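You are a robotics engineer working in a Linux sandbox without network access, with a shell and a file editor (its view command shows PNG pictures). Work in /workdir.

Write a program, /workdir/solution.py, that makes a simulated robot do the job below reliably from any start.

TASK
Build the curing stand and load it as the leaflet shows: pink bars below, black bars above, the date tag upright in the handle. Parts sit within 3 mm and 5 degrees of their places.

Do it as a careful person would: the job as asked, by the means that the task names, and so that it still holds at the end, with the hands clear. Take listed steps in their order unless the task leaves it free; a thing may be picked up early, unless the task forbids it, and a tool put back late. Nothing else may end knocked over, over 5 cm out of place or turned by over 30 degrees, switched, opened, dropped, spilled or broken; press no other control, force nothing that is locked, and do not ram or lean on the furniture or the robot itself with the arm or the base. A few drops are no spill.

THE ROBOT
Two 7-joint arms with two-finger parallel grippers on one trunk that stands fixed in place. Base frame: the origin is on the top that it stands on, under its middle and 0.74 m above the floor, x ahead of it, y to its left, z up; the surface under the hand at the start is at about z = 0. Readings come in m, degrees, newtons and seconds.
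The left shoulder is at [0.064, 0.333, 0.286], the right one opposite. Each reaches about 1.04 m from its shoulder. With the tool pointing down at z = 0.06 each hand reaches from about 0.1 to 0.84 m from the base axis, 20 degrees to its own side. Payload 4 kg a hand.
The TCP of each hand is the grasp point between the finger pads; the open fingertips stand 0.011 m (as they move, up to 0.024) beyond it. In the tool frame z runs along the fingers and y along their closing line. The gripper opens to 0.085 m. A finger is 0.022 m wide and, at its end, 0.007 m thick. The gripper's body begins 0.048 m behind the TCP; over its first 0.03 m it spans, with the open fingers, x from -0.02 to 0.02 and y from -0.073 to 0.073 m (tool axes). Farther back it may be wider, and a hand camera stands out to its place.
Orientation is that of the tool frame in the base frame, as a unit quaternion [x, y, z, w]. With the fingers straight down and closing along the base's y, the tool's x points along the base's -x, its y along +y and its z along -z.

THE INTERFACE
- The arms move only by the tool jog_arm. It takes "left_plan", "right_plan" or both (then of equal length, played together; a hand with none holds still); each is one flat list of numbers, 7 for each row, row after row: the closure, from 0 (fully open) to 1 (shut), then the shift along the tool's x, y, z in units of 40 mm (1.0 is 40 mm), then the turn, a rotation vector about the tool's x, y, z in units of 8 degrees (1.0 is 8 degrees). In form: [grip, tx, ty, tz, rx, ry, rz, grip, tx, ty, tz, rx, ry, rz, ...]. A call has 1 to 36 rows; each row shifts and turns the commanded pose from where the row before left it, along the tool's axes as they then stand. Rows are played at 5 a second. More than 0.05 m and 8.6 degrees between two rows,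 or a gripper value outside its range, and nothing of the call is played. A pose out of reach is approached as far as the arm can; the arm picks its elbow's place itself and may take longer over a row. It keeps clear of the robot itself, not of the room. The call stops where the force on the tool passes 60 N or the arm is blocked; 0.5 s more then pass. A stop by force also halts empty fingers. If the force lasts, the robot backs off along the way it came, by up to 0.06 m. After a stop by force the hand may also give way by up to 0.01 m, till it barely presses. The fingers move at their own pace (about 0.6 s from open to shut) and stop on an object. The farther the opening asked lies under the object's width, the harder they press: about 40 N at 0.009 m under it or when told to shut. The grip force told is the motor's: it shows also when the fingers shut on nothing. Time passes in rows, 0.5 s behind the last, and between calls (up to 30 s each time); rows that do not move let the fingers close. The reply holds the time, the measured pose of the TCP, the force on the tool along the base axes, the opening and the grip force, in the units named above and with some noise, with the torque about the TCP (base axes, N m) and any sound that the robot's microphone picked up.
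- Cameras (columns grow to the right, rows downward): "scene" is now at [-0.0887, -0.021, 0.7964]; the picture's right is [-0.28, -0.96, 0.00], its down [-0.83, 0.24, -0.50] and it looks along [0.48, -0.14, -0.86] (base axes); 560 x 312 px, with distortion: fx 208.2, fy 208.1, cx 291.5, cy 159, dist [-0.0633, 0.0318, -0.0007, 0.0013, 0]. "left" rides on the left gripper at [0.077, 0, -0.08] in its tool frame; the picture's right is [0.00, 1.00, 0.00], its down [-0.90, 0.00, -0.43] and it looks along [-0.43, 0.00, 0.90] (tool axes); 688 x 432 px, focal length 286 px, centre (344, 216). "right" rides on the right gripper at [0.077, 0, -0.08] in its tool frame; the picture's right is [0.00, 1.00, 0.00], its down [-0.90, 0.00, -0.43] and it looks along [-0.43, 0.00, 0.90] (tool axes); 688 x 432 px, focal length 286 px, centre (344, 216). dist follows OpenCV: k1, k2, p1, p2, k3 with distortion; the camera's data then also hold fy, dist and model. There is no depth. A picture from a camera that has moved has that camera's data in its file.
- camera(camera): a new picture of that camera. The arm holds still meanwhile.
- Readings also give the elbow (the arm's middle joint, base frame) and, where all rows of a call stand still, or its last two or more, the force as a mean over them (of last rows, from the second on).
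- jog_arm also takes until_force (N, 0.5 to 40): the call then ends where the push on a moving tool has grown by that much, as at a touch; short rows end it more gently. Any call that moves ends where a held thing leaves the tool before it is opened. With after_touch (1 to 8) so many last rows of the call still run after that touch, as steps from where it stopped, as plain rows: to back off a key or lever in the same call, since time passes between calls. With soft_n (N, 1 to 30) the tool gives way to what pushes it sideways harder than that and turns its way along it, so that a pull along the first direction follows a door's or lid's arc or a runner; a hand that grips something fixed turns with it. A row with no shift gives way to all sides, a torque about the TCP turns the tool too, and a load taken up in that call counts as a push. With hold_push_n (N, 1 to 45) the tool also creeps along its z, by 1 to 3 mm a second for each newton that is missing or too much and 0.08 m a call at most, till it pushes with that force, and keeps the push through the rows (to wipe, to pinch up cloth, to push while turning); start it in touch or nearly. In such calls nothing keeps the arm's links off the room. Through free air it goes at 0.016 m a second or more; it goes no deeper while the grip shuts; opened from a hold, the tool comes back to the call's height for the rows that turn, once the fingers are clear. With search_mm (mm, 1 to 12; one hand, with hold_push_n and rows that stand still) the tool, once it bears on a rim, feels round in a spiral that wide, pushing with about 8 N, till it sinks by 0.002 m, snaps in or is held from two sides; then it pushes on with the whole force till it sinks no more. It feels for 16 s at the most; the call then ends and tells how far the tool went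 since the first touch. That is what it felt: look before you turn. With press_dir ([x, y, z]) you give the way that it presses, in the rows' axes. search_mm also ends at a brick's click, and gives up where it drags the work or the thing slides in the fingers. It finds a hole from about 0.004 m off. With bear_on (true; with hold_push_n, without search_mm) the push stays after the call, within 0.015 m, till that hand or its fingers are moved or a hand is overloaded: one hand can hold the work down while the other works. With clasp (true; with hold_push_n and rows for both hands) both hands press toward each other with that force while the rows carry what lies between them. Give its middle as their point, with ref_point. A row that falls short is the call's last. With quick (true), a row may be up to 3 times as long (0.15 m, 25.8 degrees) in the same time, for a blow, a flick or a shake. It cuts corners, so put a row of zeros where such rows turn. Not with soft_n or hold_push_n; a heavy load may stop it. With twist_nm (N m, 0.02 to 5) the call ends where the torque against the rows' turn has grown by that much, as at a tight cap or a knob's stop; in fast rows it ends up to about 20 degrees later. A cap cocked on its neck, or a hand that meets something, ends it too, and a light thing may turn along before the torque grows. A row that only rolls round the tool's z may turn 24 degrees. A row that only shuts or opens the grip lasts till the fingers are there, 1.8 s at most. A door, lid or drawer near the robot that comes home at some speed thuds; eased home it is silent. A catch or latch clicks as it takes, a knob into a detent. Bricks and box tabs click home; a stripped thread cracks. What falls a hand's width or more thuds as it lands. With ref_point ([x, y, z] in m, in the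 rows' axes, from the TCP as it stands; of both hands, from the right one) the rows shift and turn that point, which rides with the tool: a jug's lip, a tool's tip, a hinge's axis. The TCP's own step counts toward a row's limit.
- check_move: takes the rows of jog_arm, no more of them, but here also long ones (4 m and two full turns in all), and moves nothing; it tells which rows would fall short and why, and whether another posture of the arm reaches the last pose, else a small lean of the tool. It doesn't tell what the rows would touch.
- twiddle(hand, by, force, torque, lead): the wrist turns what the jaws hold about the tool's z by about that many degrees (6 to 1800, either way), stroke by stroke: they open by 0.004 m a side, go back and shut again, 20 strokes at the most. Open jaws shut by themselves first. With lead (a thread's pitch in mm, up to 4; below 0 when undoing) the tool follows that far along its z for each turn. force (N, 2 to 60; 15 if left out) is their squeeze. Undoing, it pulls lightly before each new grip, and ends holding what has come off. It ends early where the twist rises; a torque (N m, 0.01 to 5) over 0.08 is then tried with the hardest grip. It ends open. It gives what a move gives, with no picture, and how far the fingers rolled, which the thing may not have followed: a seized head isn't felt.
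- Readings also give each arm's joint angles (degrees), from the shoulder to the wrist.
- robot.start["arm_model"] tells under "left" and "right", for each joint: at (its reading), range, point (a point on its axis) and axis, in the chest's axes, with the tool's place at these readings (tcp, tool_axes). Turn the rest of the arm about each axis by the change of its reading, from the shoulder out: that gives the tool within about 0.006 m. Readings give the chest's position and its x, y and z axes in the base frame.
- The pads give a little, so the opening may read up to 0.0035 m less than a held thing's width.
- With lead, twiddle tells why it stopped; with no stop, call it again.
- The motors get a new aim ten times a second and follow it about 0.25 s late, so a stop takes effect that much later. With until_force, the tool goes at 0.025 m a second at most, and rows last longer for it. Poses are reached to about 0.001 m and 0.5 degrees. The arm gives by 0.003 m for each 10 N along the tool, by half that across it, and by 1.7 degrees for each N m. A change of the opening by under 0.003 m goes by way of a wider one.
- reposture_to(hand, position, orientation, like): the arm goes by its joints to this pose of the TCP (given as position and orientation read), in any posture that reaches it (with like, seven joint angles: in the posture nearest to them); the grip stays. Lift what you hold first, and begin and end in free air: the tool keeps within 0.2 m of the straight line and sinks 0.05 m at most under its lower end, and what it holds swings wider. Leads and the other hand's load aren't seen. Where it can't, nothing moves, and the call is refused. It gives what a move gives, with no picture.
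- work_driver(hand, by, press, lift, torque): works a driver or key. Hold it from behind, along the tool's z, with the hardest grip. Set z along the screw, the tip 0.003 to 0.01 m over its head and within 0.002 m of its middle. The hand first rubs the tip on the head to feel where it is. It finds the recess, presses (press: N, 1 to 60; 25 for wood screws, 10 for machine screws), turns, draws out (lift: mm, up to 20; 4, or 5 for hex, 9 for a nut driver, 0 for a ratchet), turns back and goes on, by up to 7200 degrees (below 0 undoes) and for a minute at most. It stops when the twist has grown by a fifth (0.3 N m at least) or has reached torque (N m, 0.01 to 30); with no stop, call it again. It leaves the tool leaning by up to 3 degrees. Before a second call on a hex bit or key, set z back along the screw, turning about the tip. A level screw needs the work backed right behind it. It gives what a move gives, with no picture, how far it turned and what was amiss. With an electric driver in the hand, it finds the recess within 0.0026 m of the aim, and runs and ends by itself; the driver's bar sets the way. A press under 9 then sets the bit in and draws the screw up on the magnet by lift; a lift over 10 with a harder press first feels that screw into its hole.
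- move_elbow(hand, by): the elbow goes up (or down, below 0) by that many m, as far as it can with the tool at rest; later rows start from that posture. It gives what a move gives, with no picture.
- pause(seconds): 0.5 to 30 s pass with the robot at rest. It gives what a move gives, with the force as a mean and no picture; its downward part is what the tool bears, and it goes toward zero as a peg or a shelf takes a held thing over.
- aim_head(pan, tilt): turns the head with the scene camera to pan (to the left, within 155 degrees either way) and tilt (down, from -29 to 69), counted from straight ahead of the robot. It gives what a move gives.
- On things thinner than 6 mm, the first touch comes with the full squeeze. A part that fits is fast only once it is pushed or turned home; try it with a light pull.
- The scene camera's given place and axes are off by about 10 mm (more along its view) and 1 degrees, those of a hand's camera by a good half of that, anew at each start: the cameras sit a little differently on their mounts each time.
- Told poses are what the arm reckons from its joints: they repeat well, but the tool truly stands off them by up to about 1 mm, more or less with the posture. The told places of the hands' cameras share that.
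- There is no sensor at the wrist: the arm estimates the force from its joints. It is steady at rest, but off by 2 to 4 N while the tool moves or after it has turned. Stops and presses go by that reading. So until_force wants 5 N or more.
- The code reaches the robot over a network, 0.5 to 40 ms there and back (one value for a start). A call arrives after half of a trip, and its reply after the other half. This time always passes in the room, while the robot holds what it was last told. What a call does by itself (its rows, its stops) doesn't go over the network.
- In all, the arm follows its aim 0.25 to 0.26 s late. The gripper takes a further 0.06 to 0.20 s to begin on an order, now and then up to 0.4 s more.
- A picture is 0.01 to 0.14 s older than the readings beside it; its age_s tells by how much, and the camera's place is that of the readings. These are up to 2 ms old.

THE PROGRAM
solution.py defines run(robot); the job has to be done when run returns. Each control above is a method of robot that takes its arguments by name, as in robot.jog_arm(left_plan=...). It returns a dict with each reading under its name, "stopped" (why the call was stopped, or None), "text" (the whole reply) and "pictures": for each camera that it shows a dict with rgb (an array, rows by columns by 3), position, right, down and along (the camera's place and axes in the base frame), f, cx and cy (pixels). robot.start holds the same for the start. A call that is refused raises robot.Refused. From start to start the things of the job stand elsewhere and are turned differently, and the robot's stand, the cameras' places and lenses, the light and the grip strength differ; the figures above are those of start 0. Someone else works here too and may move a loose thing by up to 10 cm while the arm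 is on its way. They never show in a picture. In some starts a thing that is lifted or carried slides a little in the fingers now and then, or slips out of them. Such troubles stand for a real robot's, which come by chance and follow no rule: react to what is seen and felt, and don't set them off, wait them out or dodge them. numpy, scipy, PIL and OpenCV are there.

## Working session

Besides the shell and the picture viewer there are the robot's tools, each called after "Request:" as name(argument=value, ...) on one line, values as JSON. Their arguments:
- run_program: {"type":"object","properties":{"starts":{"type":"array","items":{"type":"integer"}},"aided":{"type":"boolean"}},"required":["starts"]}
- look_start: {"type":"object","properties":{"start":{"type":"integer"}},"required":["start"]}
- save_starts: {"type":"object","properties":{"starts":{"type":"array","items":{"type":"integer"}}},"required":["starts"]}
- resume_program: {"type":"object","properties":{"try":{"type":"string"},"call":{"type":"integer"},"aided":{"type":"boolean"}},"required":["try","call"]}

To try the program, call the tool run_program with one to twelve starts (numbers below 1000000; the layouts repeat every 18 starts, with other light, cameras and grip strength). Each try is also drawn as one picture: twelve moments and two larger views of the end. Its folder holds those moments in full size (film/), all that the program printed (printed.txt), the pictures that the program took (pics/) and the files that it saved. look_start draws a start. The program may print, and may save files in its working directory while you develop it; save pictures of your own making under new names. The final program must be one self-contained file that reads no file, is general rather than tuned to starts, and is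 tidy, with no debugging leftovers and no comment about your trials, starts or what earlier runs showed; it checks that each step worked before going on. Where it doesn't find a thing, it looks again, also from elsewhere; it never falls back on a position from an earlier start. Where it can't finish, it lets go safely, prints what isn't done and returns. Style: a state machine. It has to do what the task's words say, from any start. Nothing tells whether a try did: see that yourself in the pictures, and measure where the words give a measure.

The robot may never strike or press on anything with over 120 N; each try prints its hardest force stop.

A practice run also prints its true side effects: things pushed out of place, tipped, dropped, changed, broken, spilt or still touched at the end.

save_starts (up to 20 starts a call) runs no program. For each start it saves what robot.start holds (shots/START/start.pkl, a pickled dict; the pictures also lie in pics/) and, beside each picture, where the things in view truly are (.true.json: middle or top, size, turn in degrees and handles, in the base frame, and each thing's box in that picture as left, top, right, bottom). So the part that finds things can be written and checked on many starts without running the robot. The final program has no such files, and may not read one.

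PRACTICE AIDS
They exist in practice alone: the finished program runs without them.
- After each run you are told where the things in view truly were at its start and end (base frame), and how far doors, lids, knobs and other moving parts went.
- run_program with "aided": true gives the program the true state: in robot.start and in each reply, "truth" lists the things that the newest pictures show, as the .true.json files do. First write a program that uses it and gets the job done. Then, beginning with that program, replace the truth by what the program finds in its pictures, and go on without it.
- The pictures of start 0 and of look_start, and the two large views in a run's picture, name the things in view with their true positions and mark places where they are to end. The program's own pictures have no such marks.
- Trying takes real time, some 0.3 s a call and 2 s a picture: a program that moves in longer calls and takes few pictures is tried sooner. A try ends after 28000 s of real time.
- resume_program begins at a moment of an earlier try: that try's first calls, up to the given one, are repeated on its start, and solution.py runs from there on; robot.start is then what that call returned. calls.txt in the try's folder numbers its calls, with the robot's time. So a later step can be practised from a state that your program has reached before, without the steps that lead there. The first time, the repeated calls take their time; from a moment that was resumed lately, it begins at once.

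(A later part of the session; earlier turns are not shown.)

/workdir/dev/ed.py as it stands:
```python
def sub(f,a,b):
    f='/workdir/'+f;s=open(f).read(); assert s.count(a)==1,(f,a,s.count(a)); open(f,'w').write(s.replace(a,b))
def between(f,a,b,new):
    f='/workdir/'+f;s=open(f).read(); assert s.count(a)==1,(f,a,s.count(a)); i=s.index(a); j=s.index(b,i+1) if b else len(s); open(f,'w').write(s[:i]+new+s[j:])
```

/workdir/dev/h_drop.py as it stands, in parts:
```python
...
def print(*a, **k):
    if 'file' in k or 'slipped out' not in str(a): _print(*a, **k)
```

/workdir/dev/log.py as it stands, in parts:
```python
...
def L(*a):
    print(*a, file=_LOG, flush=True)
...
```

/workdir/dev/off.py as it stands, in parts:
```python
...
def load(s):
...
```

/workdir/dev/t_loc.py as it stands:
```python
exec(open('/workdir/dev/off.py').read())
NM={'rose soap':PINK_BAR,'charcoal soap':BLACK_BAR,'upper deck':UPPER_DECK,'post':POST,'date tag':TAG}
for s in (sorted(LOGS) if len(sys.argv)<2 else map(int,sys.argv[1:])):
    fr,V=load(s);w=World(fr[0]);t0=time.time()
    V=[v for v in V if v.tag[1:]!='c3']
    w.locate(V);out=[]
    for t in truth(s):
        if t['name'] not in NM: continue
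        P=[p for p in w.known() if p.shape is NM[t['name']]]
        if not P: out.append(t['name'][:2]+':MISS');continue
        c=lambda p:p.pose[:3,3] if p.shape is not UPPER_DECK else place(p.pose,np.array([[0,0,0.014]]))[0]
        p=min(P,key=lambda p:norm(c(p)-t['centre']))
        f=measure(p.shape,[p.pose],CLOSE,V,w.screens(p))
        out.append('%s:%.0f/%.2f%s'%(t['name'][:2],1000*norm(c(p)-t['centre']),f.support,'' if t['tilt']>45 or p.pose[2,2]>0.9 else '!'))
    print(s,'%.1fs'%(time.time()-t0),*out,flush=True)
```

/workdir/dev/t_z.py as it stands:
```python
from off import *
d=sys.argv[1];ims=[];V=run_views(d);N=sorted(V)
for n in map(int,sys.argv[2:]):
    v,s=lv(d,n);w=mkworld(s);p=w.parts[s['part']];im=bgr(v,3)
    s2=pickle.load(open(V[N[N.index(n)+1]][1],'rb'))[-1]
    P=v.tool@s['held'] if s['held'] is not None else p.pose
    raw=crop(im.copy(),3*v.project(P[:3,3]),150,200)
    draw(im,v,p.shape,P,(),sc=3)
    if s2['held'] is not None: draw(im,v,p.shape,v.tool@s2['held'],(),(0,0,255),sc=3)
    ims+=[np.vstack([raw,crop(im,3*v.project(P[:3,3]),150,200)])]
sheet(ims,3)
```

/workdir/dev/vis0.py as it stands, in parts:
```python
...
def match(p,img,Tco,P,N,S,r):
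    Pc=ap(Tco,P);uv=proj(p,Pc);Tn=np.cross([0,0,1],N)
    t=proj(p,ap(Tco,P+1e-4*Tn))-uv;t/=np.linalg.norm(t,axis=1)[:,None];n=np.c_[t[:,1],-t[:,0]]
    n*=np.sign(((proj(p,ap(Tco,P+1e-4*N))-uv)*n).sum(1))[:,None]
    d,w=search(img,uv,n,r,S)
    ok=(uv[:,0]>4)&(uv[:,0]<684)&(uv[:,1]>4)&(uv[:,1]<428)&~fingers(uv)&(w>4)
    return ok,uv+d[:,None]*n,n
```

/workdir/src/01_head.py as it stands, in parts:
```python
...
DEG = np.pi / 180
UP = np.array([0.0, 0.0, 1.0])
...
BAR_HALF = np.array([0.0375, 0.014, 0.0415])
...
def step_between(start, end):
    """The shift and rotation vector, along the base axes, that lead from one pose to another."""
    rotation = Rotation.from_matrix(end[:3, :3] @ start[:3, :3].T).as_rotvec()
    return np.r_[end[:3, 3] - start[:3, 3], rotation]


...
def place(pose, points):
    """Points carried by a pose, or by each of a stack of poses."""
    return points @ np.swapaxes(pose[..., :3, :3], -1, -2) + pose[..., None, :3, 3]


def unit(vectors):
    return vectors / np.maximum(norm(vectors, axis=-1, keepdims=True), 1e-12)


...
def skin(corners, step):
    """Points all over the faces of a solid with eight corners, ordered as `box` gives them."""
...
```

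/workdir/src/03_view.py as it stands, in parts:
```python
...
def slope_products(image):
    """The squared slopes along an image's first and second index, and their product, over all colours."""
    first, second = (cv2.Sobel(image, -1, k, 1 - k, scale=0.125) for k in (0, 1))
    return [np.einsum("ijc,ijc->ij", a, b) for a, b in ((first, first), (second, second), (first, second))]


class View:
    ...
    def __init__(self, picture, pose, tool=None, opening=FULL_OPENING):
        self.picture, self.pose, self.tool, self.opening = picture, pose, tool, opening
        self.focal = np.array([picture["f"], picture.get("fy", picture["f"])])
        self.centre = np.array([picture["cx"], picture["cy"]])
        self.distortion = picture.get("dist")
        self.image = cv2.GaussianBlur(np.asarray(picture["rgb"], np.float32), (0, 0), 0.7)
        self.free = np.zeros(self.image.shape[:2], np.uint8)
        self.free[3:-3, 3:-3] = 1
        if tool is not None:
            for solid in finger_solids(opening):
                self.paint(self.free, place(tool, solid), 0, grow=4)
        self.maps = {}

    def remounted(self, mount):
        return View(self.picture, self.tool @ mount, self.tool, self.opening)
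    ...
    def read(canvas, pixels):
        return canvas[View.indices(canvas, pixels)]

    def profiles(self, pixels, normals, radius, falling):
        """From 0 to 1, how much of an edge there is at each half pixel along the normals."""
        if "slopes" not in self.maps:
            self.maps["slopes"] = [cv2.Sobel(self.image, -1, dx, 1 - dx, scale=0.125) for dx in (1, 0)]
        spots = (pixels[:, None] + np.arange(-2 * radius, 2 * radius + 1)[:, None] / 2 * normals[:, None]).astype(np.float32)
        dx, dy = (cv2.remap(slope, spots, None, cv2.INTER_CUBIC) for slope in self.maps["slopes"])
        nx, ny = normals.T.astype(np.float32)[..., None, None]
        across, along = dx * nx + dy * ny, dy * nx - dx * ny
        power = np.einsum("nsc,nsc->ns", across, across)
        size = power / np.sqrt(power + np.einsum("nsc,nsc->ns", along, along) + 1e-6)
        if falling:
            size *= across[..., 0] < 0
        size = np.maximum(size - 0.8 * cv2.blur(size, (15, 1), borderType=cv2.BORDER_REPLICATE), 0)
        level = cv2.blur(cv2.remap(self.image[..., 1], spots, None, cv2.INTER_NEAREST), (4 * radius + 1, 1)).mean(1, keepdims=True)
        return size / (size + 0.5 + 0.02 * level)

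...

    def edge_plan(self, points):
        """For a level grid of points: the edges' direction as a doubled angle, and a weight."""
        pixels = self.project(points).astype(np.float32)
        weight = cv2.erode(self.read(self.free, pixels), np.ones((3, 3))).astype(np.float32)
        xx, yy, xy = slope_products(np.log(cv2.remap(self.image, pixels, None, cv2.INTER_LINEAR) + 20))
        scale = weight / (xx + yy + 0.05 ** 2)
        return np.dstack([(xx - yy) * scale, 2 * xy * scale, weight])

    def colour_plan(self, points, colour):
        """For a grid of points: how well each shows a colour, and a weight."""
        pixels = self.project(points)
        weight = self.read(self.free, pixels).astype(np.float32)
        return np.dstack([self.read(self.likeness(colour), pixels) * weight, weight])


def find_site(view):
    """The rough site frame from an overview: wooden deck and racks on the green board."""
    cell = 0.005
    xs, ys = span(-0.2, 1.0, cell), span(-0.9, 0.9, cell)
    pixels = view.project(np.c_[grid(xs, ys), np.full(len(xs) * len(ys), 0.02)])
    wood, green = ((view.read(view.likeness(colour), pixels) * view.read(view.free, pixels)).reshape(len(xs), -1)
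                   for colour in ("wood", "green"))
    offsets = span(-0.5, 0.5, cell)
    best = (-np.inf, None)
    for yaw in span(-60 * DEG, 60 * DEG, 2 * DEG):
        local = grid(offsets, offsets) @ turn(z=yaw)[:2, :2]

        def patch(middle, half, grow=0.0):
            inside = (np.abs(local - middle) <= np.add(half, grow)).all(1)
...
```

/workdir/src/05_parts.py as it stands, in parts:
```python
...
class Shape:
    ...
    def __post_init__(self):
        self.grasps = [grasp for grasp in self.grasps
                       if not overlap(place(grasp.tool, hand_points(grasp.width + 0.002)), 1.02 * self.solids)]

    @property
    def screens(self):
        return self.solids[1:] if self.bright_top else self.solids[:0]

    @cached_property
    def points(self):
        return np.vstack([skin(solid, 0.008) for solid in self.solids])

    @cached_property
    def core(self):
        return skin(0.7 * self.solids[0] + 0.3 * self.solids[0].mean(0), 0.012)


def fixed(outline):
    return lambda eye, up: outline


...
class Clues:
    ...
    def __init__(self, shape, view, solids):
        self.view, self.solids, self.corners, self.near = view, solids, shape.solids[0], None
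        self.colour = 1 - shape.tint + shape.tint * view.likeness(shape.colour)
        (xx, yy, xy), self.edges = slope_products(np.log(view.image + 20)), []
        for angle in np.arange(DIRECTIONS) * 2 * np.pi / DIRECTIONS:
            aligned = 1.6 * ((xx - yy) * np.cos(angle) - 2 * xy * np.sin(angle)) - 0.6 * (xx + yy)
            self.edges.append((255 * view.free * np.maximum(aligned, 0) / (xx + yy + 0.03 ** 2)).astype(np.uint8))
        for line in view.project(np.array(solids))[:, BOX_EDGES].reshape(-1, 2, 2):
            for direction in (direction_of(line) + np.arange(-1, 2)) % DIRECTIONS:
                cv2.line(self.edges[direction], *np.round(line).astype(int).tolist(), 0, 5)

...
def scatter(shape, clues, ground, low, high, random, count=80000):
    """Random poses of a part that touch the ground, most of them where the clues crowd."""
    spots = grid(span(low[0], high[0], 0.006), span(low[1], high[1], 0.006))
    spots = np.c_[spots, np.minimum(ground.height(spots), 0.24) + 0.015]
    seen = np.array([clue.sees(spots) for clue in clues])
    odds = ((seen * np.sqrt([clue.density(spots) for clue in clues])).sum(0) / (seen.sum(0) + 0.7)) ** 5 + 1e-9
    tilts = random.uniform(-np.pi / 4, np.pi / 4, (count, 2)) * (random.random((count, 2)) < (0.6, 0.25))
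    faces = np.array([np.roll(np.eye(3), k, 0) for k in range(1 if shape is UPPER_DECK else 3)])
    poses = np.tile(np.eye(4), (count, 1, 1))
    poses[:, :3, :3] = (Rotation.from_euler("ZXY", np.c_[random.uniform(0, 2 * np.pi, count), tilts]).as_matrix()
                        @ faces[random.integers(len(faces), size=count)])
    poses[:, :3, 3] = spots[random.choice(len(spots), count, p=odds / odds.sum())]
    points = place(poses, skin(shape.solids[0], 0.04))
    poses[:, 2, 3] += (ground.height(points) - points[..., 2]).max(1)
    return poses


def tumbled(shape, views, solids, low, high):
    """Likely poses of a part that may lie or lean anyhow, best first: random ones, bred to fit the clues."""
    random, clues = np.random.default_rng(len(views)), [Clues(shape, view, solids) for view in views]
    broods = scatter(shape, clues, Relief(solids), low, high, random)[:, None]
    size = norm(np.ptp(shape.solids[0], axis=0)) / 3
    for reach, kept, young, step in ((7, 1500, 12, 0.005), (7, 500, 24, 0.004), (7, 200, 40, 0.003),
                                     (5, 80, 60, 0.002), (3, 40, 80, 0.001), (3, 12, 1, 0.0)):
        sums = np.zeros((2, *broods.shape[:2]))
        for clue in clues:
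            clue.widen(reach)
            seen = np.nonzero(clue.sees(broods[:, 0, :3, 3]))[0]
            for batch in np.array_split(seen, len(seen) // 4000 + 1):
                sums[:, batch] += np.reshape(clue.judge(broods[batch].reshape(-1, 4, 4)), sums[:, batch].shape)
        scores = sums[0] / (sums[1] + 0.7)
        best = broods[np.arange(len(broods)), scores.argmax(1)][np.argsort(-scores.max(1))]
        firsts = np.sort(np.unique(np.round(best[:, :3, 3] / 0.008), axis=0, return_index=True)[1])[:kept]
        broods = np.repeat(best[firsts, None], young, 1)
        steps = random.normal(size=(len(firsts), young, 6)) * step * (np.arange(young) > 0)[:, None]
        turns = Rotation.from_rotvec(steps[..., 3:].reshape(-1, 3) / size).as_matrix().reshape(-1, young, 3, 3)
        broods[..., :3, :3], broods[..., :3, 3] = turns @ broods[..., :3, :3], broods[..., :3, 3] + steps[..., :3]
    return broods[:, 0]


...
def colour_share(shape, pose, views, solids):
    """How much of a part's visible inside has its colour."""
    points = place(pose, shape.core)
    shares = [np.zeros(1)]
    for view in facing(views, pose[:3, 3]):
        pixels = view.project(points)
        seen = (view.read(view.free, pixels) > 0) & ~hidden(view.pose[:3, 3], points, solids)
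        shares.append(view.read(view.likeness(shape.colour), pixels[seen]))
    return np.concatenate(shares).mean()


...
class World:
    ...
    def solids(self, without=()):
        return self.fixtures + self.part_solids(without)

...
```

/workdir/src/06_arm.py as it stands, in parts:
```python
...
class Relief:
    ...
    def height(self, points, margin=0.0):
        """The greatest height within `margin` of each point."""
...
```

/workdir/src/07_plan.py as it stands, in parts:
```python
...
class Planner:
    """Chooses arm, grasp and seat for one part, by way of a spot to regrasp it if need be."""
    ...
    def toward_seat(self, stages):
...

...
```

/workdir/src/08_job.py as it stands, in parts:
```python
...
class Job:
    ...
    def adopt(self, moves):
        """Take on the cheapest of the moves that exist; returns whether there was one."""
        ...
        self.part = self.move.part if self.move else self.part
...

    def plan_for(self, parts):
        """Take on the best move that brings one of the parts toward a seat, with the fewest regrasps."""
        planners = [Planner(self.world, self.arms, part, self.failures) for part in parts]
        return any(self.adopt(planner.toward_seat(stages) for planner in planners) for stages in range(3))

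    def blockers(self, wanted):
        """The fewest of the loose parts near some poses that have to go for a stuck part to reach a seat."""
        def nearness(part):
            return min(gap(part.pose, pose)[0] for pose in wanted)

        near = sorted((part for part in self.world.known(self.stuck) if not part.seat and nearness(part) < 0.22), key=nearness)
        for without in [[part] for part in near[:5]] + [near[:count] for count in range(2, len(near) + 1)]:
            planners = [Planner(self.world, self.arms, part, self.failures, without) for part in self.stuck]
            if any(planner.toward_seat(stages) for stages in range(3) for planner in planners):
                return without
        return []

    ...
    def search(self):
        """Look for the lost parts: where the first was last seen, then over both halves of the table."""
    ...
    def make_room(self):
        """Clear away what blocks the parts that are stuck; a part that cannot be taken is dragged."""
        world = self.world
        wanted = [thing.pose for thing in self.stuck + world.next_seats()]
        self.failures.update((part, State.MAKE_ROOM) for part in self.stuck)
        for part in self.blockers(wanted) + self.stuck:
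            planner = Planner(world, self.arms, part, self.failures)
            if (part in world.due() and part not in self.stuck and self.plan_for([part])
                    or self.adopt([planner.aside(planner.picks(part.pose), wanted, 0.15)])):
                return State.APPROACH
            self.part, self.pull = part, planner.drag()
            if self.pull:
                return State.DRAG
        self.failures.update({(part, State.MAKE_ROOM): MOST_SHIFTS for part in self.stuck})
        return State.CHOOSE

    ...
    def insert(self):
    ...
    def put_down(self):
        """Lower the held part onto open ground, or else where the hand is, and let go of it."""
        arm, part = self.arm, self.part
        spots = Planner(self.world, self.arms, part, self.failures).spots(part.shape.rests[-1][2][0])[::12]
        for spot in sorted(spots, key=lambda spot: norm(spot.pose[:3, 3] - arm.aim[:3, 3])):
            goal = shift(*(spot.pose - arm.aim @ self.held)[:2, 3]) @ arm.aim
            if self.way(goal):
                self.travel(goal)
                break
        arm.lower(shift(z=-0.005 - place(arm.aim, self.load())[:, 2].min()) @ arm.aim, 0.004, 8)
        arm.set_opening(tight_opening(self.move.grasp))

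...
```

```bash
cd /workdir && grep -n "\.image\|\.maps\|likeness(\|\.colours()\|grown" src/*.py | cut -c1-170; python3 - <<'E'
import sys; sys.path.insert(0,'dev')
from ed import *
f='src/03_view.py'
sub(f,'''        self.image = cv2.GaussianBlur(np.asarray(picture["rgb"], np.float32), (0, 0), 0.7)
        self.free = np.zeros(self.image.shape[:2], np.uint8)
''','''        self.rgb = np.ascontiguousarray(picture["rgb"], np.uint8)
        self.free = np.zeros(self.rgb.shape[:2], np.uint8)
''')
sub(f,'''        self.maps = {}

''','''
    def smoothed(self, blur=0.7):
        return cv2.GaussianBlur(self.rgb.astype(np.float32), (0, 0), blur)

''')
between(f,'    def profiles(self','        nx, ny =','''    @cached_property
    def slopes(self):
        """The picture's slopes to the right and downward, as short integers in 128ths."""
        image = self.smoothed()
        return [np.round(cv2.Sobel(image, -1, dx, 1 - dx, scale=16)).astype(np.int16) for dx in (1, 0)]

    def profiles(self, pixels, normals, radius, falling):
        """From 0 to 1, how much of an edge there is at each half pixel along the normals."""
        offsets = np.arange(-2 * radius, 2 * radius + 1) / 2
        spots = (pixels[:, None] + offsets[:, None] * normals[:, None]).astype(np.float32)
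        dx, dy = (cv2.remap(slope, spots, None, cv2.INTER_CUBIC) / np.float32(128) for slope in self.slopes)
''')
between(f,'        level = cv2.blur(cv2.remap(self.image[..., 1]','    def edge_plan','''        level = cv2.remap(self.rgb, spots, None, cv2.INTER_NEAREST)[..., 1].mean(1, np.float32, keepdims=True)
        return size / (size + 0.5 + 0.02 * level)

    def balanced(self):
        """Log red/green, log green/blue and log brightness, with the colour cast taken out."""
        logs = np.log(self.smoothed(1.06) + 6)
        chroma = logs[..., :2] - logs[..., 1:]
        lit = (logs[..., 1] > 3.8) & (logs.max(-1) < 5.5)
        samples = chroma[lit & (self.free > 0)][::7]
        grey = np.zeros(2)
        for width in (0.3, 0.15, 0.08):
            weights = np.exp(-0.5 * ((samples - grey) ** 2).sum(1) / width ** 2) + 1e-9
            weights *= 1 + 3 * (samples[:, 0] > 0.3 * samples[:, 1] - 0.04)
            grey = weights @ samples / weights.sum()
        return *np.moveaxis(chroma - grey.astype(np.float32), -1, 0), logs.mean(-1)

    @cached_property
    def colours(self):
        """For each colour, how well each pixel shows it, in 255ths; a glare makes pink white and black grey."""
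        def least(*levels):
            return np.clip(np.min(levels, 0), 0, 1)

        red, yellow, light = self.balanced()
        darkness = np.median(light) - light
        rosy, green = least((red - 0.08) / 0.1, (0.55 * red - yellow) / 0.08), least((-red - 0.04) / 0.08)
        wood = least((yellow - 0.12) / 0.12, (yellow - 0.55 * red) / 0.08)
        dull = least(np.maximum(1 - wood - green, (darkness - 0.4) / 0.5))
        levels = {"green": green, "wood": wood,
                  "pale": np.maximum(wood, least((light - 5.1) / 0.2, (0.12 - red) / 0.06)),
                  "pink": np.maximum(rosy, 0.45 * least((light - 5.3) / 0.1, (0.1 - yellow) / 0.05)),
                  "black": least(dull - rosy) * np.clip(0.45 + 0.7 * darkness, 0.45, 1)}
        return {colour: np.round(255 * level).astype(np.uint8) for colour, level in levels.items()}

    def likeness(self, colour, pixels):
        """From 0 to 1, how well some pixels show a colour."""
        return self.read(self.colours[colour], pixels) / np.float32(255)

''')
sub(f,'cv2.remap(self.image, pixels, None, cv2.INTER_LINEAR)','cv2.remap(self.smoothed(), pixels, None, cv2.INTER_LINEAR)')
sub(f,'self.read(self.likeness(colour), pixels) * weight','self.likeness(colour, pixels) * weight')
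sub(f,'view.read(view.likeness(colour), pixels) * view.read','view.likeness(colour, pixels) * view.read')
f='src/05_parts.py'
sub(f,'''        self.colour = 1 - shape.tint + shape.tint * view.likeness(shape.colour)
        (xx, yy, xy), self.edges = slope_products(np.log(view.image + 20)), []
''','''        self.colour = 1 - shape.tint + np.float32(shape.tint / 255) * view.colours[shape.colour]
        (xx, yy, xy), self.edges = slope_products(np.log(view.smoothed() + 20)), []
''')
sub(f,'view.read(view.likeness(shape.colour), pixels[seen])','view.likeness(shape.colour, pixels[seen])')
sub(f,'''    points = place(poses, skin(shape.solids[0], 0.04))
    poses[:, 2, 3] += (ground.height(points) - points[..., 2]).max(1)
''','''    for batch in np.array_split(poses, 20):
        points = place(batch, skin(shape.solids[0], 0.04))
        batch[:, 2, 3] += (ground.height(points) - points[..., 2]).max(1)
''')
f='src/08_job.py'
between(f,'    def plan_for(self','    def blockers(','''    def planner(self, part, without=()):
        return Planner(self.world, self.arms, part, self.failures, without)

    def plan_for(self, parts):
        """Take on the best move that brings one of the parts toward a seat, with the fewest regrasps."""
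        return any(self.adopt(self.planner(part).toward_seat(stages) for part in parts) for stages in range(3))

''')
sub(f,'''            planners = [Planner(self.world, self.arms, part, self.failures, without) for part in self.stuck]
            if any(planner.toward_seat(stages) for stages in range(3) for planner in planners):
''','''            if any(self.planner(part, without).toward_seat(stages) for stages in range(3) for part in self.stuck):
''')
sub(f,'''            planner = Planner(world, self.arms, part, self.failures)
            if (part in''','''            planner = self.planner(part)
            if (part in''')
sub(f,'''        planner = Planner(world, self.arms, part, self.failures)
        grasp =''','''        planner = self.planner(part)
        grasp =''')
sub(f,'Planner(self.world, self.arms, part, self.failures).spots','self.planner(part).spots')
E
cd dev; python3 t_mem.py 032_start44 032_start45:$(grep -m1 -o "CHOOSE (#[0-9]*" ../runs/032_start45/log.txt | cut -d# -f2); python3 t_loc.py 8 0 3 16
```

```text
src/03_view.py:22:        self.image = cv2.GaussianBlur(np.asarray(picture["rgb"], np.float32), (0, 0), 0.7)
src/03_view.py:23:        self.free = np.zeros(self.image.shape[:2], np.uint8)
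src/03_view.py:28:        self.maps = {}
src/03_view.py:47:        """Fill the outline of a convex solid, grown by some pixels."""
src/03_view.py:65:        if "slopes" not in self.maps:
src/03_view.py:66:            self.maps["slopes"] = [cv2.Sobel(self.image, -1, dx, 1 - dx, scale=0.125) for dx in (1, 0)]
src/03_view.py:68:        dx, dy = (cv2.remap(slope, spots, None, cv2.INTER_CUBIC) for slope in self.maps["slopes"])
src/03_view.py:76:        level = cv2.blur(cv2.remap(self.image[..., 1], spots, None, cv2.INTER_NEAREST), (4 * radius + 1, 1)).mean(1, keepdims=True)
src/03_view.py:81:        if "colours" not in self.maps:
src/03_view.py:82:            logs = np.log(cv2.GaussianBlur(self.image, (0, 0), 0.8) + 6)
src/03_view.py:91:            self.maps["colours"] = np.dstack([chroma - grey, logs.mean(-1)]).astype(np.float32)
src/03_view.py:92:        return self.maps["colours"]
src/03_view.py:94:    def likeness(self, colour):
src/03_view.py:96:        if colour not in self.maps:
src/03_view.py:97:            red, yellow, light = np.moveaxis(self.colours(), -1, 0)
src/03_view.py:101:                level = np.maximum(self.likeness("rosy"), 0.45 * np.clip(np.minimum((light - 5.3) / 0.1, (0.1 - yellow) / 0.05), 0, 1))
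src/03_view.py:105:                level = np.maximum(self.likeness("wood"), np.minimum((light - 5.1) / 0.2, (0.12 - red) / 0.06))
src/03_view.py:110:                level = np.maximum(1 - self.likeness("wood") - self.likeness("green"), (darkness - 0.4) / 0.5)
src/03_view.py:111:                level = (np.minimum(level, 1) - self.likeness("rosy")) * np.clip(0.45 + 0.7 * darkness, 0.45, 1)
src/03_view.py:112:            self.maps[colour] = np.clip(level, 0, 1).astype(np.float32)
src/03_view.py:113:        return self.maps[colour]
src/03_view.py:119:        xx, yy, xy = slope_products(np.log(cv2.remap(self.image, pixels, None, cv2.INTER_LINEAR) + 20))
src/03_view.py:127:        return np.dstack([self.read(self.likeness(colour), pixels) * weight, weight])
src/03_view.py:135:    wood, green = ((view.read(view.likeness(colour), pixels) * view.read(view.free, pixels)).reshape(len(xs), -1)
src/05_parts.py:221:        self.colour = 1 - shape.tint + shape.tint * view.likeness(shape.colour)
src/05_parts.py:222:        (xx, yy, xy), self.edges = slope_products(np.log(view.image + 20)), []
src/05_parts.py:313:        shares.append(view.read(view.likeness(shape.colour), pixels[seen]))
src/06_arm.py:17:        self.headroom, self.grown = headroom, {0: np.zeros(self.SHAPE, np.float32)}
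src/06_arm.py:25:        window = self.grown[0][low[0]:high[0] + 1, low[1]:high[1] + 1]
src/06_arm.py:37:        if cells not in self.grown:
src/06_arm.py:39:            self.grown[cells] = cv2.dilate(cv2.dilate(self.grown[0], np.ones((2 * squares + 1,) * 2)), cross,
src/06_arm.py:41:        return View.read(self.grown[cells], ((points[..., :2] - self.LOW) / self.CELL)[..., ::-1])
src/06_arm.py:45:        cells = cv2.distanceTransform((self.grown[0] < level).astype(np.uint8), cv2.DIST_L2, 5)
import peak 104 MB now 104 cpu 0.7
views peak 119 MB now 119 cpu 0.8
calibrate peak 159 MB now 154 cpu 1.7
world peak 186 MB now 179 cpu 1.9
calibrate peak 211 MB now 205 cpu 2.7
world peak 237 MB now 230 cpu 3.1
locate peak 334 MB now 241 cpu 13.2
[]
State.APPROACH
choose peak 334 MB now 230 cpu 14.5
suspect peak 430 MB now 260 cpu 25.6
8 8.9s up:1/0.81 po:0/0.74 po:0/0.70 po:0/0.79 po:0/0.74 ro:0/0.76 ro:0/0.80 ro:1/0.71 ro:0/0.80 ch:1/0.73 ch:0/0.73 ch:1/0.69 ch:1/0.70 da:0/0.71
0 8.4s up:1/0.79 po:0/0.72 po:0/0.68 po:0/0.76 po:0/0.75 ro:1/0.78 ro:1/0.77 ro:1/0.78 ro:1/0.77 ch:1/0.83 ch:1/0.67 ch:0/0.74 ch:1/0.74 da:1/0.65
3 9.6s up:2/0.77 po:0/0.78 po:0/0.78 po:1/0.71 po:1/0.67 ro:1/0.80 ro:1/0.74 ro:1/0.83 ro:1/0.79 ch:1/0.67 ch:1/0.78 ch:1/0.73 ch:1/0.80 da:2/0.61
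16 10.7s up:1/0.75 po:1/0.67 po:1/0.68 po:0/0.69 po:0/0.69 ro:1/0.69 ro:1/0.81 ro:1/0.76 ro:0/0.78 ch:0/0.69 ch:2/0.70 ch:1/0.72 ch:3/0.67 da:2/0.60
```

```bash
cd /workdir && sed -i 's|np.array_split(seen, len(seen) // 4000 + 1)|np.array_split(seen, len(seen) * broods.shape[1] // 4000 + 1)|' src/05_parts.py && grep -n "^[A-Z_]* (#\|  ->\|!!\|left \|seat \|lost" runs/032_start39/log.txt | grep -v "look left" | awk -F'[:]' '$1>0' | sed -n '/-> black bar/,$p' | cut -d: -f2- | tr '\n' '|' | sed 's/  */ /g' | cut -c1-5000
```

```text
 -> black bar 7 right cost 0.4 lean 15 width 28 depth 6 from [ 331.97 -320.22 50.34] to [442.26 25.07 181.46] cpu 1.4|APPROACH (#271)|GRASP (#273)|CARRY (#280)|ALIGN (#282)|INSERT (#285)| left MISS|ALIGN (#290)|INSERT (#293)| left MISS|ALIGN (#298)|INSERT (#301)| left [0.2 0.66 2.51 0. 1.48 0.23] tool dz 2.6|RELEASE (#306)|CHECK (#308)| seat True lost False|CHOOSE (#311)| -> black bar 4 left cost 0.1 lean 0 width 28 depth 6 from [331.54 478.01 50.69] to [440.53 165.4 181.43] cpu 0.9|APPROACH (#311)|GRASP (#315)|CARRY (#322)|ALIGN (#323)|INSERT (#326)| #330 590s jog_arm l rows=6 {'until_force': 8.0} p=[441.6 165.5 215.6] F=[-1. 1. 1.] w=28.0 g=24 J=[ 25 20 3 100 -2 60 -21] STOP stopped in row 6 (left hand): the force on the tool changed by as much as was asked; the commanded p| left [ 0.08 0.18 -0.12 -0.01 -0.27 -0.02] tool dz 0.1|RELEASE (#331)|CHECK (#333)| seat True lost False| lost ['black bar']|CHOOSE (#336)|SEARCH (#336)| !! found black bar 0.57 [440. 25. 184.] up [0.08 0. 1. ]| lost [] cpu 0.8|CHOOSE (#342)| -> black bar 7 left cost 0.0 lean 0 width 28 depth 6 from [440.07 25.2 184.14] to [441.93 24.57 181.25] cpu 1.2|APPROACH (#342)|GRASP (#344)|CARRY (#351)|ALIGN (#352)|INSERT (#355)| #359 635s jog_arm l rows=6 {'until_force': 8.0} p=[441.8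 24.7 216.1] F=[-0. -0. 0.] w=28.0 g=25 J=[ 41 28 3 86 -2 66 -37] STOP stopped in row 6 (left hand): the force on the tool changed by as much as was asked; the commanded p| left [-0.36 -0.45 -0.1 -0.02 -0.3 0.05] tool dz -0.2|RELEASE (#360)|CHECK (#362)| seat True lost False|CHOOSE (#365)| -> black bar 10 left cost 1.5 lean 15 width 28 depth 6 from [239.51 380.01 51.04] to [442.31 -25.13 181.42] cpu 0.6|APPROACH (#365)|GRASP (#367)|CARRY (#374)|ALIGN (#375)|INSERT (#378)| #382 672s jog_arm l rows=6 {'until_force': 8.0} p=[434.1 -24.7 219.2] F=[ 0. -0. -1.] w=28.0 g=24 J=[ 37 28 -20 91 26 57 112] STOP stopped in row 5 (left hand): the force on the tool changed by as much as was asked; the commanded p| left MISS|ALIGN (#383)|INSERT (#386)| #390 680s jog_arm l rows=6 {'until_force': 8.0} p=[435.4 -25.6 218.5] F=[ 0. 0. -2.] w=28.0 g=25 J=[ 36 28 -21 91 27 57 112] STOP stopped in row 5 (left hand): the force on the tool changed by as much as was asked; the commanded p| left MISS|ALIGN (#391)|INSERT (#394)| #398 688s jog_arm l rows=6 {'until_force': 8.0} p=[432.4 -25.3 217. ] F=[-1. 0. -2.] w=28.0 g=24 J=[ 38 27 -20 93 29 55 108] STOP stopped in row 5 (left hand): the force on the tool changed by as much as was asked; the commanded p| left MISS|ALIGN (#399)| !! Setback('the black bar has slid too far in the fingers')|RECOVER (#400)|REROUTE (#401)|CARRY (#401)|ALIGN (#402)| !! Setback('the black bar has slid too far in the fingers')|RECOVER (#403)|REROUTE (#404)|CARRY (#404)|ALIGN (#405)|INSERT (#408)| #410 708s jog_arm l rows=5 {'until_force': 8.0} p=[261.4 20.5 83. ] F=[ 1. -0. -0.] w=28.0 g=24 J=[ 57 41 -11 99 18 63 12] STOP stopped in row 5 (left hand): the force on the tool changed by as much as was asked; the commanded p|RELEASE (#411)|CHECK (#413)|CHOOSE (#416)| -> black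 bar 10 right cost 0.6 lean 0 width 28 depth 6 from [261.21 30.44 50.81] to [442.4 -25.44 181.34] cpu 0.4|APPROACH (#416)| text ['left hand out of reach, approached as far as the arm can: row 1']|GRASP (#421)|CARRY (#428)|ALIGN (#429)|INSERT (#432)| left [-0.32 0.29 -0.37 0.01 -0.23 0.02] tool dz -0.5|RELEASE (#437)|CHECK (#439)| seat True lost False|CHOOSE (#442)|MAKE_ROOM (#442)| !! drag black bar right behind cost 1.0 at [ 519. -154. 44.] z [ 0.1 0.18 -0.98] by [ 74. -42. 0.] cpu 5.0|DRAG (#442)|CHOOSE (#450)|SEARCH (#450)| !! found black bar 0.63 [ 649. -230. 14.] up [ 0.01 1. -0. ]| lost [] cpu 0.6|CHOOSE (#452)| -> black bar 13 right cost 8.0 lean 90 width 75 depth 0 from [ 648.65 -230.36 13.55] to [ 442.09 -189.85 23. ] cpu 16.4|APPROACH (#452)|GRASP (#454)|CARRY (#461)|ALIGN (#462)|INSERT (#465)|RELEASE (#468)|CHECK (#470)|CHOOSE (#473)| -> black bar 13 right cost 4.2 lean 60 width 75 depth 0 from [ 442.1 -189.01 22.52] to [ 462.14 -229.82 50.5 ] cpu 3.0|APPROACH (#473)|GRASP (#476)|CARRY (#483)|ALIGN (#484)|INSERT (#487)|RELEASE (#490)|CHECK (#492)|CHOOSE (#495)| -> black bar 13 right cost 1.1 lean 0 width 28 depth 6 from [ 461.64 -230.51 50.23] to [441.76 114.9 181.86] cpu 0.4|APPROACH (#495)|GRASP (#497)|CARRY (#504)|ALIGN (#505)|INSERT (#508)| left [ 0.23 -0.22 -0.62 0.17 -0.42 -0.09] tool dz -0.7|RELEASE (#513)|CHECK (#515)| seat True lost False|INSPECT (#518)| lost [] cpu 1.0| lost/audit bl1.2/0.8 bl0.9/1.1 bl0.5/0.4 bl0.9/0.5|CHOOSE (#524)| -> date tag 1 left cost 0.2 lean 0 width 50 depth 12 from [ 248.56 -177.27 35.45] to [441.98 70.14 196.79] cpu 0.2|APPROACH (#524)|GRASP (#528)|CARRY (#535)|ALIGN (#536)|INSERT (#539)| left [ 0.14 0.32 -0.91 -0.34 -0.08 0.21] tool dz -0.3|RELEASE (#544)|CHECK (#546)| seat True lost False|INSPECT (#549)| lost [] cpu 1.0|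 lost/tag top -0.5| lost/audit da1.1/1.2 bl1.4/0.5 bl0.5/0.7 bl0.9/0.2 bl0.4/1.1|CHOOSE (#555)|FINISH (#555)| text ['left hand ou
```

```bash
cd /workdir && awk '/GRASP \(#273/{f=1} f{print} /RELEASE \(#306/{exit}' runs/032_start39/log.txt | grep -v "fit0" | sed 's/ STOP.*/ STOP/; s/ sig \[[^]]*\]//; s/ J=.*\]//' | cut -c1-150 | head -70; cd dev; python3 t_z.py 032_start39 283 285 293 377 385 399
```

```text
GRASP (#273)
   #274 507s jog_arm r rows=6  p=[ 338.4 -319.9  138.1] F=[ 0. -1. -2.] w=85.3 g=0
   #275 508s jog_arm r rows=3  p=[ 338.3 -319.8  138. ] F=[-1.  0. -1.] w=50.5 g=0
   #276 510s jog_arm r rows=3  p=[ 337.4 -319.7  123.6] F=[-0. -1. -1.] w=50.5 g=0
   #277 512s jog_arm r rows=10 {'until_force': 12} p=[ 338.5 -320.7   84.5] F=[ 0.  1. -0.] w=50.5 g=0
      err [-1.7  -0.25  1.02  0.3  -0.03 -0.39]
   #278 514s jog_arm r rows=3  p=[ 338.5 -320.4   84.7] F=[1. 2. 0.] w=28.0 g=25
   #279 look right
      fit black bar s=0.61 n=60 d [-0.34  0.06  0.27  0.01  0.62  0.11] at [ 330.98 -320.58   50.17]
   #280 516s jog_arm r rows=6  p=[ 339.2 -320.   113.6] F=[-1.  1. -4.] w=28.0 g=25
CARRY (#280)
   #281 522s jog_arm r rows=30  p=[432.9  25.5 269.4] F=[-2.  2. -3.] w=28.0 g=25
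   #282 524s move_elbow r rows=0 {'by': 0.2} p=[432.9  25.5 269.7] F=[-4.  2. -3.] w=28.0 g=25
      text ['right hand out of reach, approached as far as the arm can: row 1']
ALIGN (#282)
   #283 look right
      fit black bar s=0.65 n=61 d [-0.58  0.14 -0.99  0.12 -1.15  0.03] at [441.16  25.71 236.43]
      fit upper deck s=0.74 n=402 d [-0.44  0.41  0.24  0.05 -0.06  0.02] at [441.44  70.44 146.15]
   #284 526s jog_arm r rows=6  p=[433.2  25.  235.4] F=[-3.  2. -3.] w=28.0 g=25
   #285 look right
      fit black bar s=0.71 n=61 d [-0.73  0.05 -0.51  0.13 -1.1   0.02] at [441.31  25.48 202.07]
      fit upper deck s=0.72 n=367 d [-0.03 -0.21  0.05  0.03 -0.05 -0.01] at [441.41  70.23 146.2 ]
INSERT (#285)
   #286 528s jog_arm r rows=4 {'until_force': 8.0} p=[434.1  25.1 228.3] F=[-0.  0. -1.] w=28.0 g=25
      err [-1.09  0.28  0.88  0.09 -0.   -0.17]
   #287 529s jog_arm r rows=3 {'until_force': 8.0} p=[434.2  25.2 225.7] F=[-0. -0. -1.] w=28.0 g=25
      err [-0.98  0.58  0.86 -0.1   0.08 -0.12]
   #288 530s jog_arm r rows=3 {'until_force': 8.0} p=[433.4  24.3 223.1] F=[ 0. -1. -2.] w=28.0 g=25
      err [-1.74 -0.14  1.12 -0.19  0.14 -0.08]
   #289 531s jog_arm r rows=6 {'until_force': 8.0} p=[434.   25.2 220. ] F=[-1.  0. -2.] w=28.0 g=25 STOP
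   #290 533s jog_arm r rows=5  p=[434.   24.1 241. ] F=[-0.  2. -2.] w=28.0 g=26
  left MISS
ALIGN (#290)
   #291 look right
      fit black bar s=0.70 n=58 d [ 0.4   0.02 -0.5   0.11  2.09 -0.  ] at [441.04  24.2  208.  ]
      fit upper deck s=0.74 n=373 d [ 0.    0.23 -0.04 -0.   -0.01 -0.01] at [441.41  70.46 146.16]
   #292 534s jog_arm r rows=5  p=[434.1  25.1 232.4] F=[ 1.  1. -1.] w=28.0 g=24
   #293 look right
      fit black bar s=0.70 n=59 d [-0.19  0.02  0.13  0.06  0.05 -0.01] at [441.76  25.21 199.17]
      fit upper deck s=0.72 n=362 d [-0.23 -0.12 -0.13 -0.01 -0.02  0.  ] at [441.18  70.34 146.03]
INSERT (#293)
   #294 536s jog_arm r rows=3 {'until_force': 8.0} p=[433.6  24.4 228.4] F=[-1. -0. -2.] w=28.0 g=25
      err [-0.06 -0.33 -0.77 -0.2  -0.44 -0.19]
   #295 537s jog_arm r rows=3 {'until_force': 8.0} p=[434.2  24.5 225.7] F=[-0.  2. -0.] w=28.0 g=25
      err [ 0.6  -0.39 -0.65 -0.17 -0.18 -0.11]
   #296 538s jog_arm r rows=3 {'until_force': 8.0} p=[432.9  24.4 223. ] F=[ 0. -1. -1.] w=28.0 g=25
      err [-0.46 -0.55 -0.37 -0.14 -0.16 -0.05]
   #297 540s jog_arm r rows=6 {'until_force': 8.0} p=[433.8  25.3 218.7] F=[ 1. -2. -4.] w=28.0 g=25 STOP
   #298 541s jog_arm r rows=5  p=[433.8  24.4 241.5] F=[ 1. -1. -4.] w=28.0 g=24
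  left MISS
ALIGN (#298)
   #299 look right
      fit black bar s=0.70 n=58 d [ 0.33 -0.01 -1.03  0.05  2.85 -0.01] at [440.75  24.9  209.16]
      fit upper deck s=0.73 n=380 d [ 0.1   0.24 -0.02  0.03  0.02  0.04] at [441.28  70.58 146.02]
   #300 543s jog_arm r rows=5  p=[433.3  24.9 232.2] F=[ 1.  0. -4.] w=28.0 g=24
   #301 look right
      fit black bar s=0.68 n=57 d [-0.16  0.01  0.14  0.02 -0.01 -0.01] at [441.7   25.41 199.71]
      fit upper deck s=0.72 n=364 d [ 0.03 -0.05  0.19  0.   -0.03  0.02] at [441.31  70.53 146.21]
INSERT (#301)
   #302 544s jog_arm r rows=3 {'until_force': 8.0} p=[432.4  24.9 228.3] F=[-1. -1.  0.] w=28.0 g=25
      err [ 0.52 -0.13  0.41  0.21 -0.03  0.27]
   #303 545s jog_arm r rows=3 {'until_force': 8.0} p=[431.7  25.  224.8] F=[ 0.  2. -2.] w=28.0 g=25
      err [ 0.12  0.02 -0.03  0.23 -0.03 -0.25]
   #304 546s jog_arm r rows=3 {'until_force': 8.0} p=[431.8  24.9 221.7] F=[-0. -1. -1.] w=28.0 g=25
      err [ 0.18 -0.   -0.26  0.26  0.09 -0.4 ]
   #305 548s jog_arm r rows=6 {'until_force': 8.0} p=[433.9  25.7 216.8] F=[ 1. -2. -1.] w=28.0 g=25 STOP
   #306 look right
      fit black bar s=0.62 n=54 d [ 0.24 -0.01 -0.57 -0.02  2.62  0.01] at [441.89  26.18 184.77]
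  left [0.2  0.66 2.51 0.   1.48 0.23] tool dz 2.6
RELEASE (#306)Traceback (most recent call last):
  File "/workdir/dev/t_z.py", line 4, in <module>
    v,s=lv(d,n);w=mkworld(s);p=w.parts[s['part']];im=bgr(v,3)
        ~~^^^^^
  File "/workdir/dev/off.py", line 54, in lv
    p,v=run_views(d)[n];side,pic,pose,tool,op,s=pickle.load(open(v,'rb'))
        ~~~~~~~~~~~~^^^
KeyError: 377
```

View /workdir/pics/m.png

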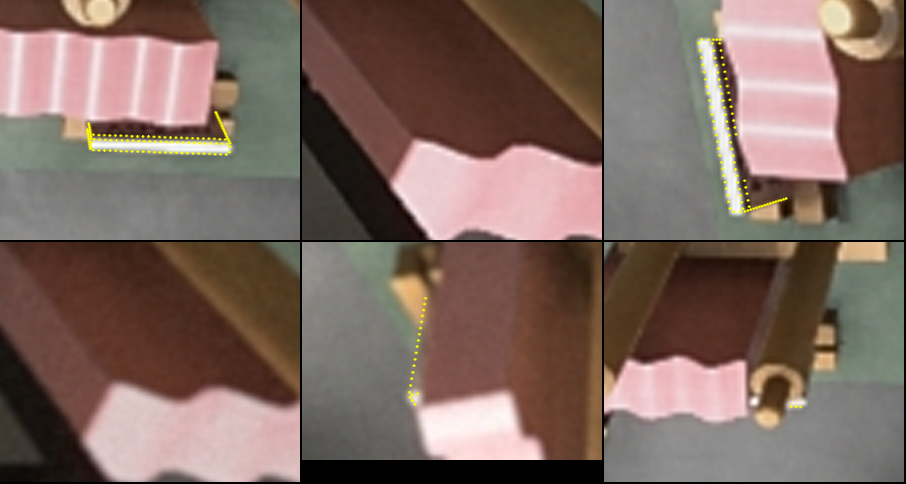

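```bash
cd /workdir && cat > dev/t_ins.py <<'E'
import re,sys,glob,numpy as np
from collections import defaultdict
S=defaultdict(list);M=defaultdict(int);N=defaultdict(int)
for f in sorted(sum([glob.glob('runs/%s_start*/log.txt'%r) for r in sys.argv[1:]],[])):
    name=None;seq=[];L=open(f).read().splitlines()
    for i,l in enumerate(L):
        m=re.match(r'  -> (\D+) \d+ (\w+) cost \S+ lean (\d+) width (\d+) depth (\d+)',l)
        if m: name=m.group(1).split()[-1]+m.group(4);lean=int(m.group(3));depth=int(m.group(5));seq=[];N[name]+=depth>0
        m=re.match(r'  left \[(.*)\] tool dz (\S+)',l)
        if m:
            v=np.array(m.group(1).split(),float);S[name].append((v[2],float(m.group(2))))
            if v[2]>1.0 or float(m.group(2))>1.5: print(f[5:-8],name,lean,v,m.group(2),[x.strip() for x in L[i+1:i+14] if x.startswith(('  seat','  left MISS'))][:1])
        if l.startswith('  left MISS'):
            M[name]+=1
            t=[x for x in L[i+1:i+8] if x.startswith('      fit0')][:1]
            stop=[x for x in L[i-6:i] if 'STOP' in x]
            if t and 'bar' in name: print('     miss',f[5:-8],name,lean,re.search(r'd (\[[^]]*\])',t[0]).group(1))
for k,v in S.items(): print(k,N[k],'misses',M[k],'part dz',np.percentile([a for a,b in v],[0,10,50,90,100]).round(1),'tool dz',np.percentile([b for a,b in v],[0,10,50,90,100]).round(1))
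E
python3 dev/t_ins.py 023 024 025 032 | cut -c1-170
```

```text
     miss 023_start21 bar28 15 [ 0.5  -0.06 -0.04  0.02  0.32 -0.06]
     miss 023_start21 bar28 15 [ 0.47 -0.04 -0.49 -0.01  1.26 -0.01]
     miss 023_start21 bar28 15 [ 0.25 -0.01 -0.3   0.    0.52  0.05]
023_start31 bar28 0 [-0.19  0.54  1.02  0.05 -0.16 -0.36] 0.8 []
023_start32 deck14 0 [ 0.21 -0.38  1.08  0.03  0.05  0.13] 1.2 ['seat True lost False']
023_start33 bar28 0 [ 0.21 -0.38  1.06  0.04 -0.4  -0.06] 1.1 []
023_start33 deck14 0 [ 0.05  0.16  1.07  0.05 -0.08  0.04] 1.1 ['seat True lost False']
023_start34 bar28 0 [ 0.9  -0.52  1.04  0.03 -0.34  0.03] 1.0 ['seat True lost False']
024_start12 bar28 0 [ 0.29  0.21  1.26  0.1  -0.42  0.24] 1.4 ['seat True lost False']
024_start4 bar28 0 [-0.14 -0.79  1.06 -0.15  0.13  0.39] 1.0 ['seat True lost False']
024_start8 bar28 30 [ 0.67 -0.5   1.08 -0.09 -0.74 -0.35] 0.9 ['seat True lost False']
025_start0 bar28 0 [-0.23  0.57  1.06  0.45 -0.18  0.02] 1.1 []
025_start3 bar28 0 [ 0.08  0.15  1.2  -0.16  0.04 -0.01] 1.2 ['seat True lost False']
     miss 025_start3 bar28 15 [ 0.73 -0.04  0.72  0.06  1.63 -0.1 ]
025_start3 bar28 15 [ 0.57  0.68  2.02 -0.21  0.56  0.08] 2.3 ['seat True lost False']
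025_start5 bar28 0 [-0.12 -0.14  1.07  0.1  -0.33 -0.11] 1.0 ['seat True lost False']
032_start37 bar28 0 [ 0.15 -0.4   1.16  0.07 -0.29 -0.21] 1.1 ['seat True lost False']
     miss 032_start37 bar28 15 [ 0.23 -0.03 -0.26  0.06  0.41 -0.07]
     miss 032_start37 bar28 15 [ 0.06  0.02 -0.07  0.02  0.04 -0.01]
     miss 032_start37 bar28 15 [ 0.03 -0.   -0.04  0.02  0.   -0.01]
032_start38 bar28 0 [ 1.06  0.14  1.13  0.06 -0.33 -0.06] 1.2 ['seat True lost False']
     miss 032_start39 bar28 15 [ 0.62  0.02 -0.28  0.07  1.29  0.  ]
     miss 032_start39 bar28 15 [ 0.43  0.01 -0.68  0.03  2.03 -0.01]
032_start39 bar28 15 [0.2  0.66 2.51 0.   1.48 0.23] 2.6 ['seat True lost False']
     miss 032_start39 bar28 15 [ 0.05  0.04 -1.02  0.05 -0.07 -0.  ]
     miss 032_start39 bar28 15 [ 0.33  0.05 -0.55  0.03  2.1  -0.01]
     miss 032_start39 bar28 15 [ 0.48 -0.02 -0.06  0.02  1.02 -0.02]
032_start42 tag50 15 [-0.1  -1.54  0.6   0.04 -0.21  0.2 ] 2.3 ['seat False lost False']
032_start43 bar28 0 [ 0.52  0.37  1.03 -0.11 -0.49 -0.24] 1.0 []
032_start45 bar28 0 [-0.36  0.42  1.16  0.09 -0.35 -0.15] 1.3 ['seat True lost False']
032_start45 bar28 0 [ 0.38 -0.04  1.88  0.31  0.06 -0.52] 1.8 ['seat True lost False']
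032_start46 bar28 0 [-0.71 -0.05  1.35 -0.27  1.26  0.02] -0.7 ['seat True lost False']
bar28 207 misses 12 part dz [-2.5 -0.2  0.4  1.   2.5] tool dz [-2.9 -0.3  0.3  0.9  2.6]
bar75 12 misses 0 part dz [-0.1  0.   0.2  0.6  0.9] tool dz [-0.4 -0.3  0.1  0.5  0.9]
post18 135 misses 2 part dz [-2.1 -1.1 -0.3  0.2  0.8] tool dz [-2.4 -1.  -0.4  0.2  0.8]
deck14 26 misses 2 part dz [-0.1  0.3  0.6  0.9  1.1] tool dz [-0.1  0.3  0.6  1.   1.2]
tag50 30 misses 3 part dz [-1.5 -0.9 -0.4  0.3  0.6] tool dz [-0.9 -0.7  0.   0.8  2.3]
```

```bash
cd /workdir/dev && cat > t_x.py <<'E'
from off import *
import re
R={}
for d in sorted(glob.glob('/workdir/runs/032_start*')+glob.glob('/workdir/runs/023_start*')):
    d=d.split('/')[-1];txt=open('/workdir/runs/'+d+'/log.txt').read()
    snaps=[(int(f.split('/v')[-1][:-4]),pickle.load(open(f,'rb'))) for f in glob.glob('/workdir/runs/'+d+'/v*.pkl')];snaps.sort(key=lambda x:x[0])
    groups=[];cur=None
    for n,(side,pic,pose,tool,op,s) in snaps:
        if s is None or s['held'] is None: cur=None;continue
        if cur is None: cur=[];groups.append(cur)
        cur.append((n,side,tool,op,s))
    for g in groups:
        n,side,tool,op,s=g[0]
        if abs(op-0.028)>0.003 or len(g)<4: continue
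        h0=s['held'];T=inv(h0);lean=round(np.arctan2(T[2,0]*1,-T[2,2])/DEG/15)*15
        foot=np.array([[0,0,-BAR_HALF[2]]]);ax=unit(np.cross(UP,T[:3,1]));ax*=np.sign(ax@T[:3,0])
        def off(h): 
            st=place(T@h,foot)[0]-foot[0];return 1000*st@ax,1000*st[2],step_between(h0,h)[4]/DEG
        o=[off(x[4]['held']) for x in g[1:4]]
        if abs(o[2][1])>2.5: continue
        miss=len(g)>4
        R.setdefault((lean,'black' if s['part'] in (4,7,10,13) else 'pink'),[]).append(np.r_[o[0][0],o[1][0],o[2][0],o[2][1],o[2][2],miss])
        if miss: print(d,n,side,lean,np.round(o,1).tolist(),'offset %.0f'%(1000*T[0,3]))
for k in sorted(R): a=np.array(R[k]);print(k,len(a),'mean',a.mean(0),'sd',a.std(0)[:5])
E
python3 t_x.py
```

```text
032_start37 347 right -15 [[0.2, 0.6, 0.2], [-1.1, 0.1, -0.2], [-1.6, -0.2, -0.3]] offset 7
032_start39 279 right -15 [[0.1, -0.1, 0.6], [0.3, 0.3, 0.5], [-1.0, 1.0, -0.6]] offset 7
032_start39 373 left -15 [[0.4, -0.6, 0.7], [0.3, -0.8, 0.5], [-0.3, -0.6, 0.2]] offset 7
(-30, 'black') 1 mean [ 0.46  0.88  0.54 -1.48  0.92  0.  ] sd [0. 0. 0. 0. 0.]
(-15, 'black') 10 mean [ 0.1  -0.19 -0.71 -0.09 -0.3   0.3 ] sd [0.58 0.86 0.89 0.7  0.4 ]
(-15, 'pink') 3 mean [0.65 0.12 0.41 0.21 0.2  0.  ] sd [0.47 0.27 0.35 0.16 0.32]
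(0, 'black') 42 mean [-0.08 -0.35 -0.19  0.14  0.16  0.  ] sd [0.74 0.75 0.78 0.74 0.4 ]
(0, 'pink') 52 mean [ 0.03 -0.09  0.35  0.26  0.55  0.  ] sd [0.62 0.64 0.58 0.45 0.42]
(15, 'pink') 1 mean [-0.29 -0.99 -0.49 -0.16 -0.31  0.  ] sd [0. 0. 0. 0. 0.]
```

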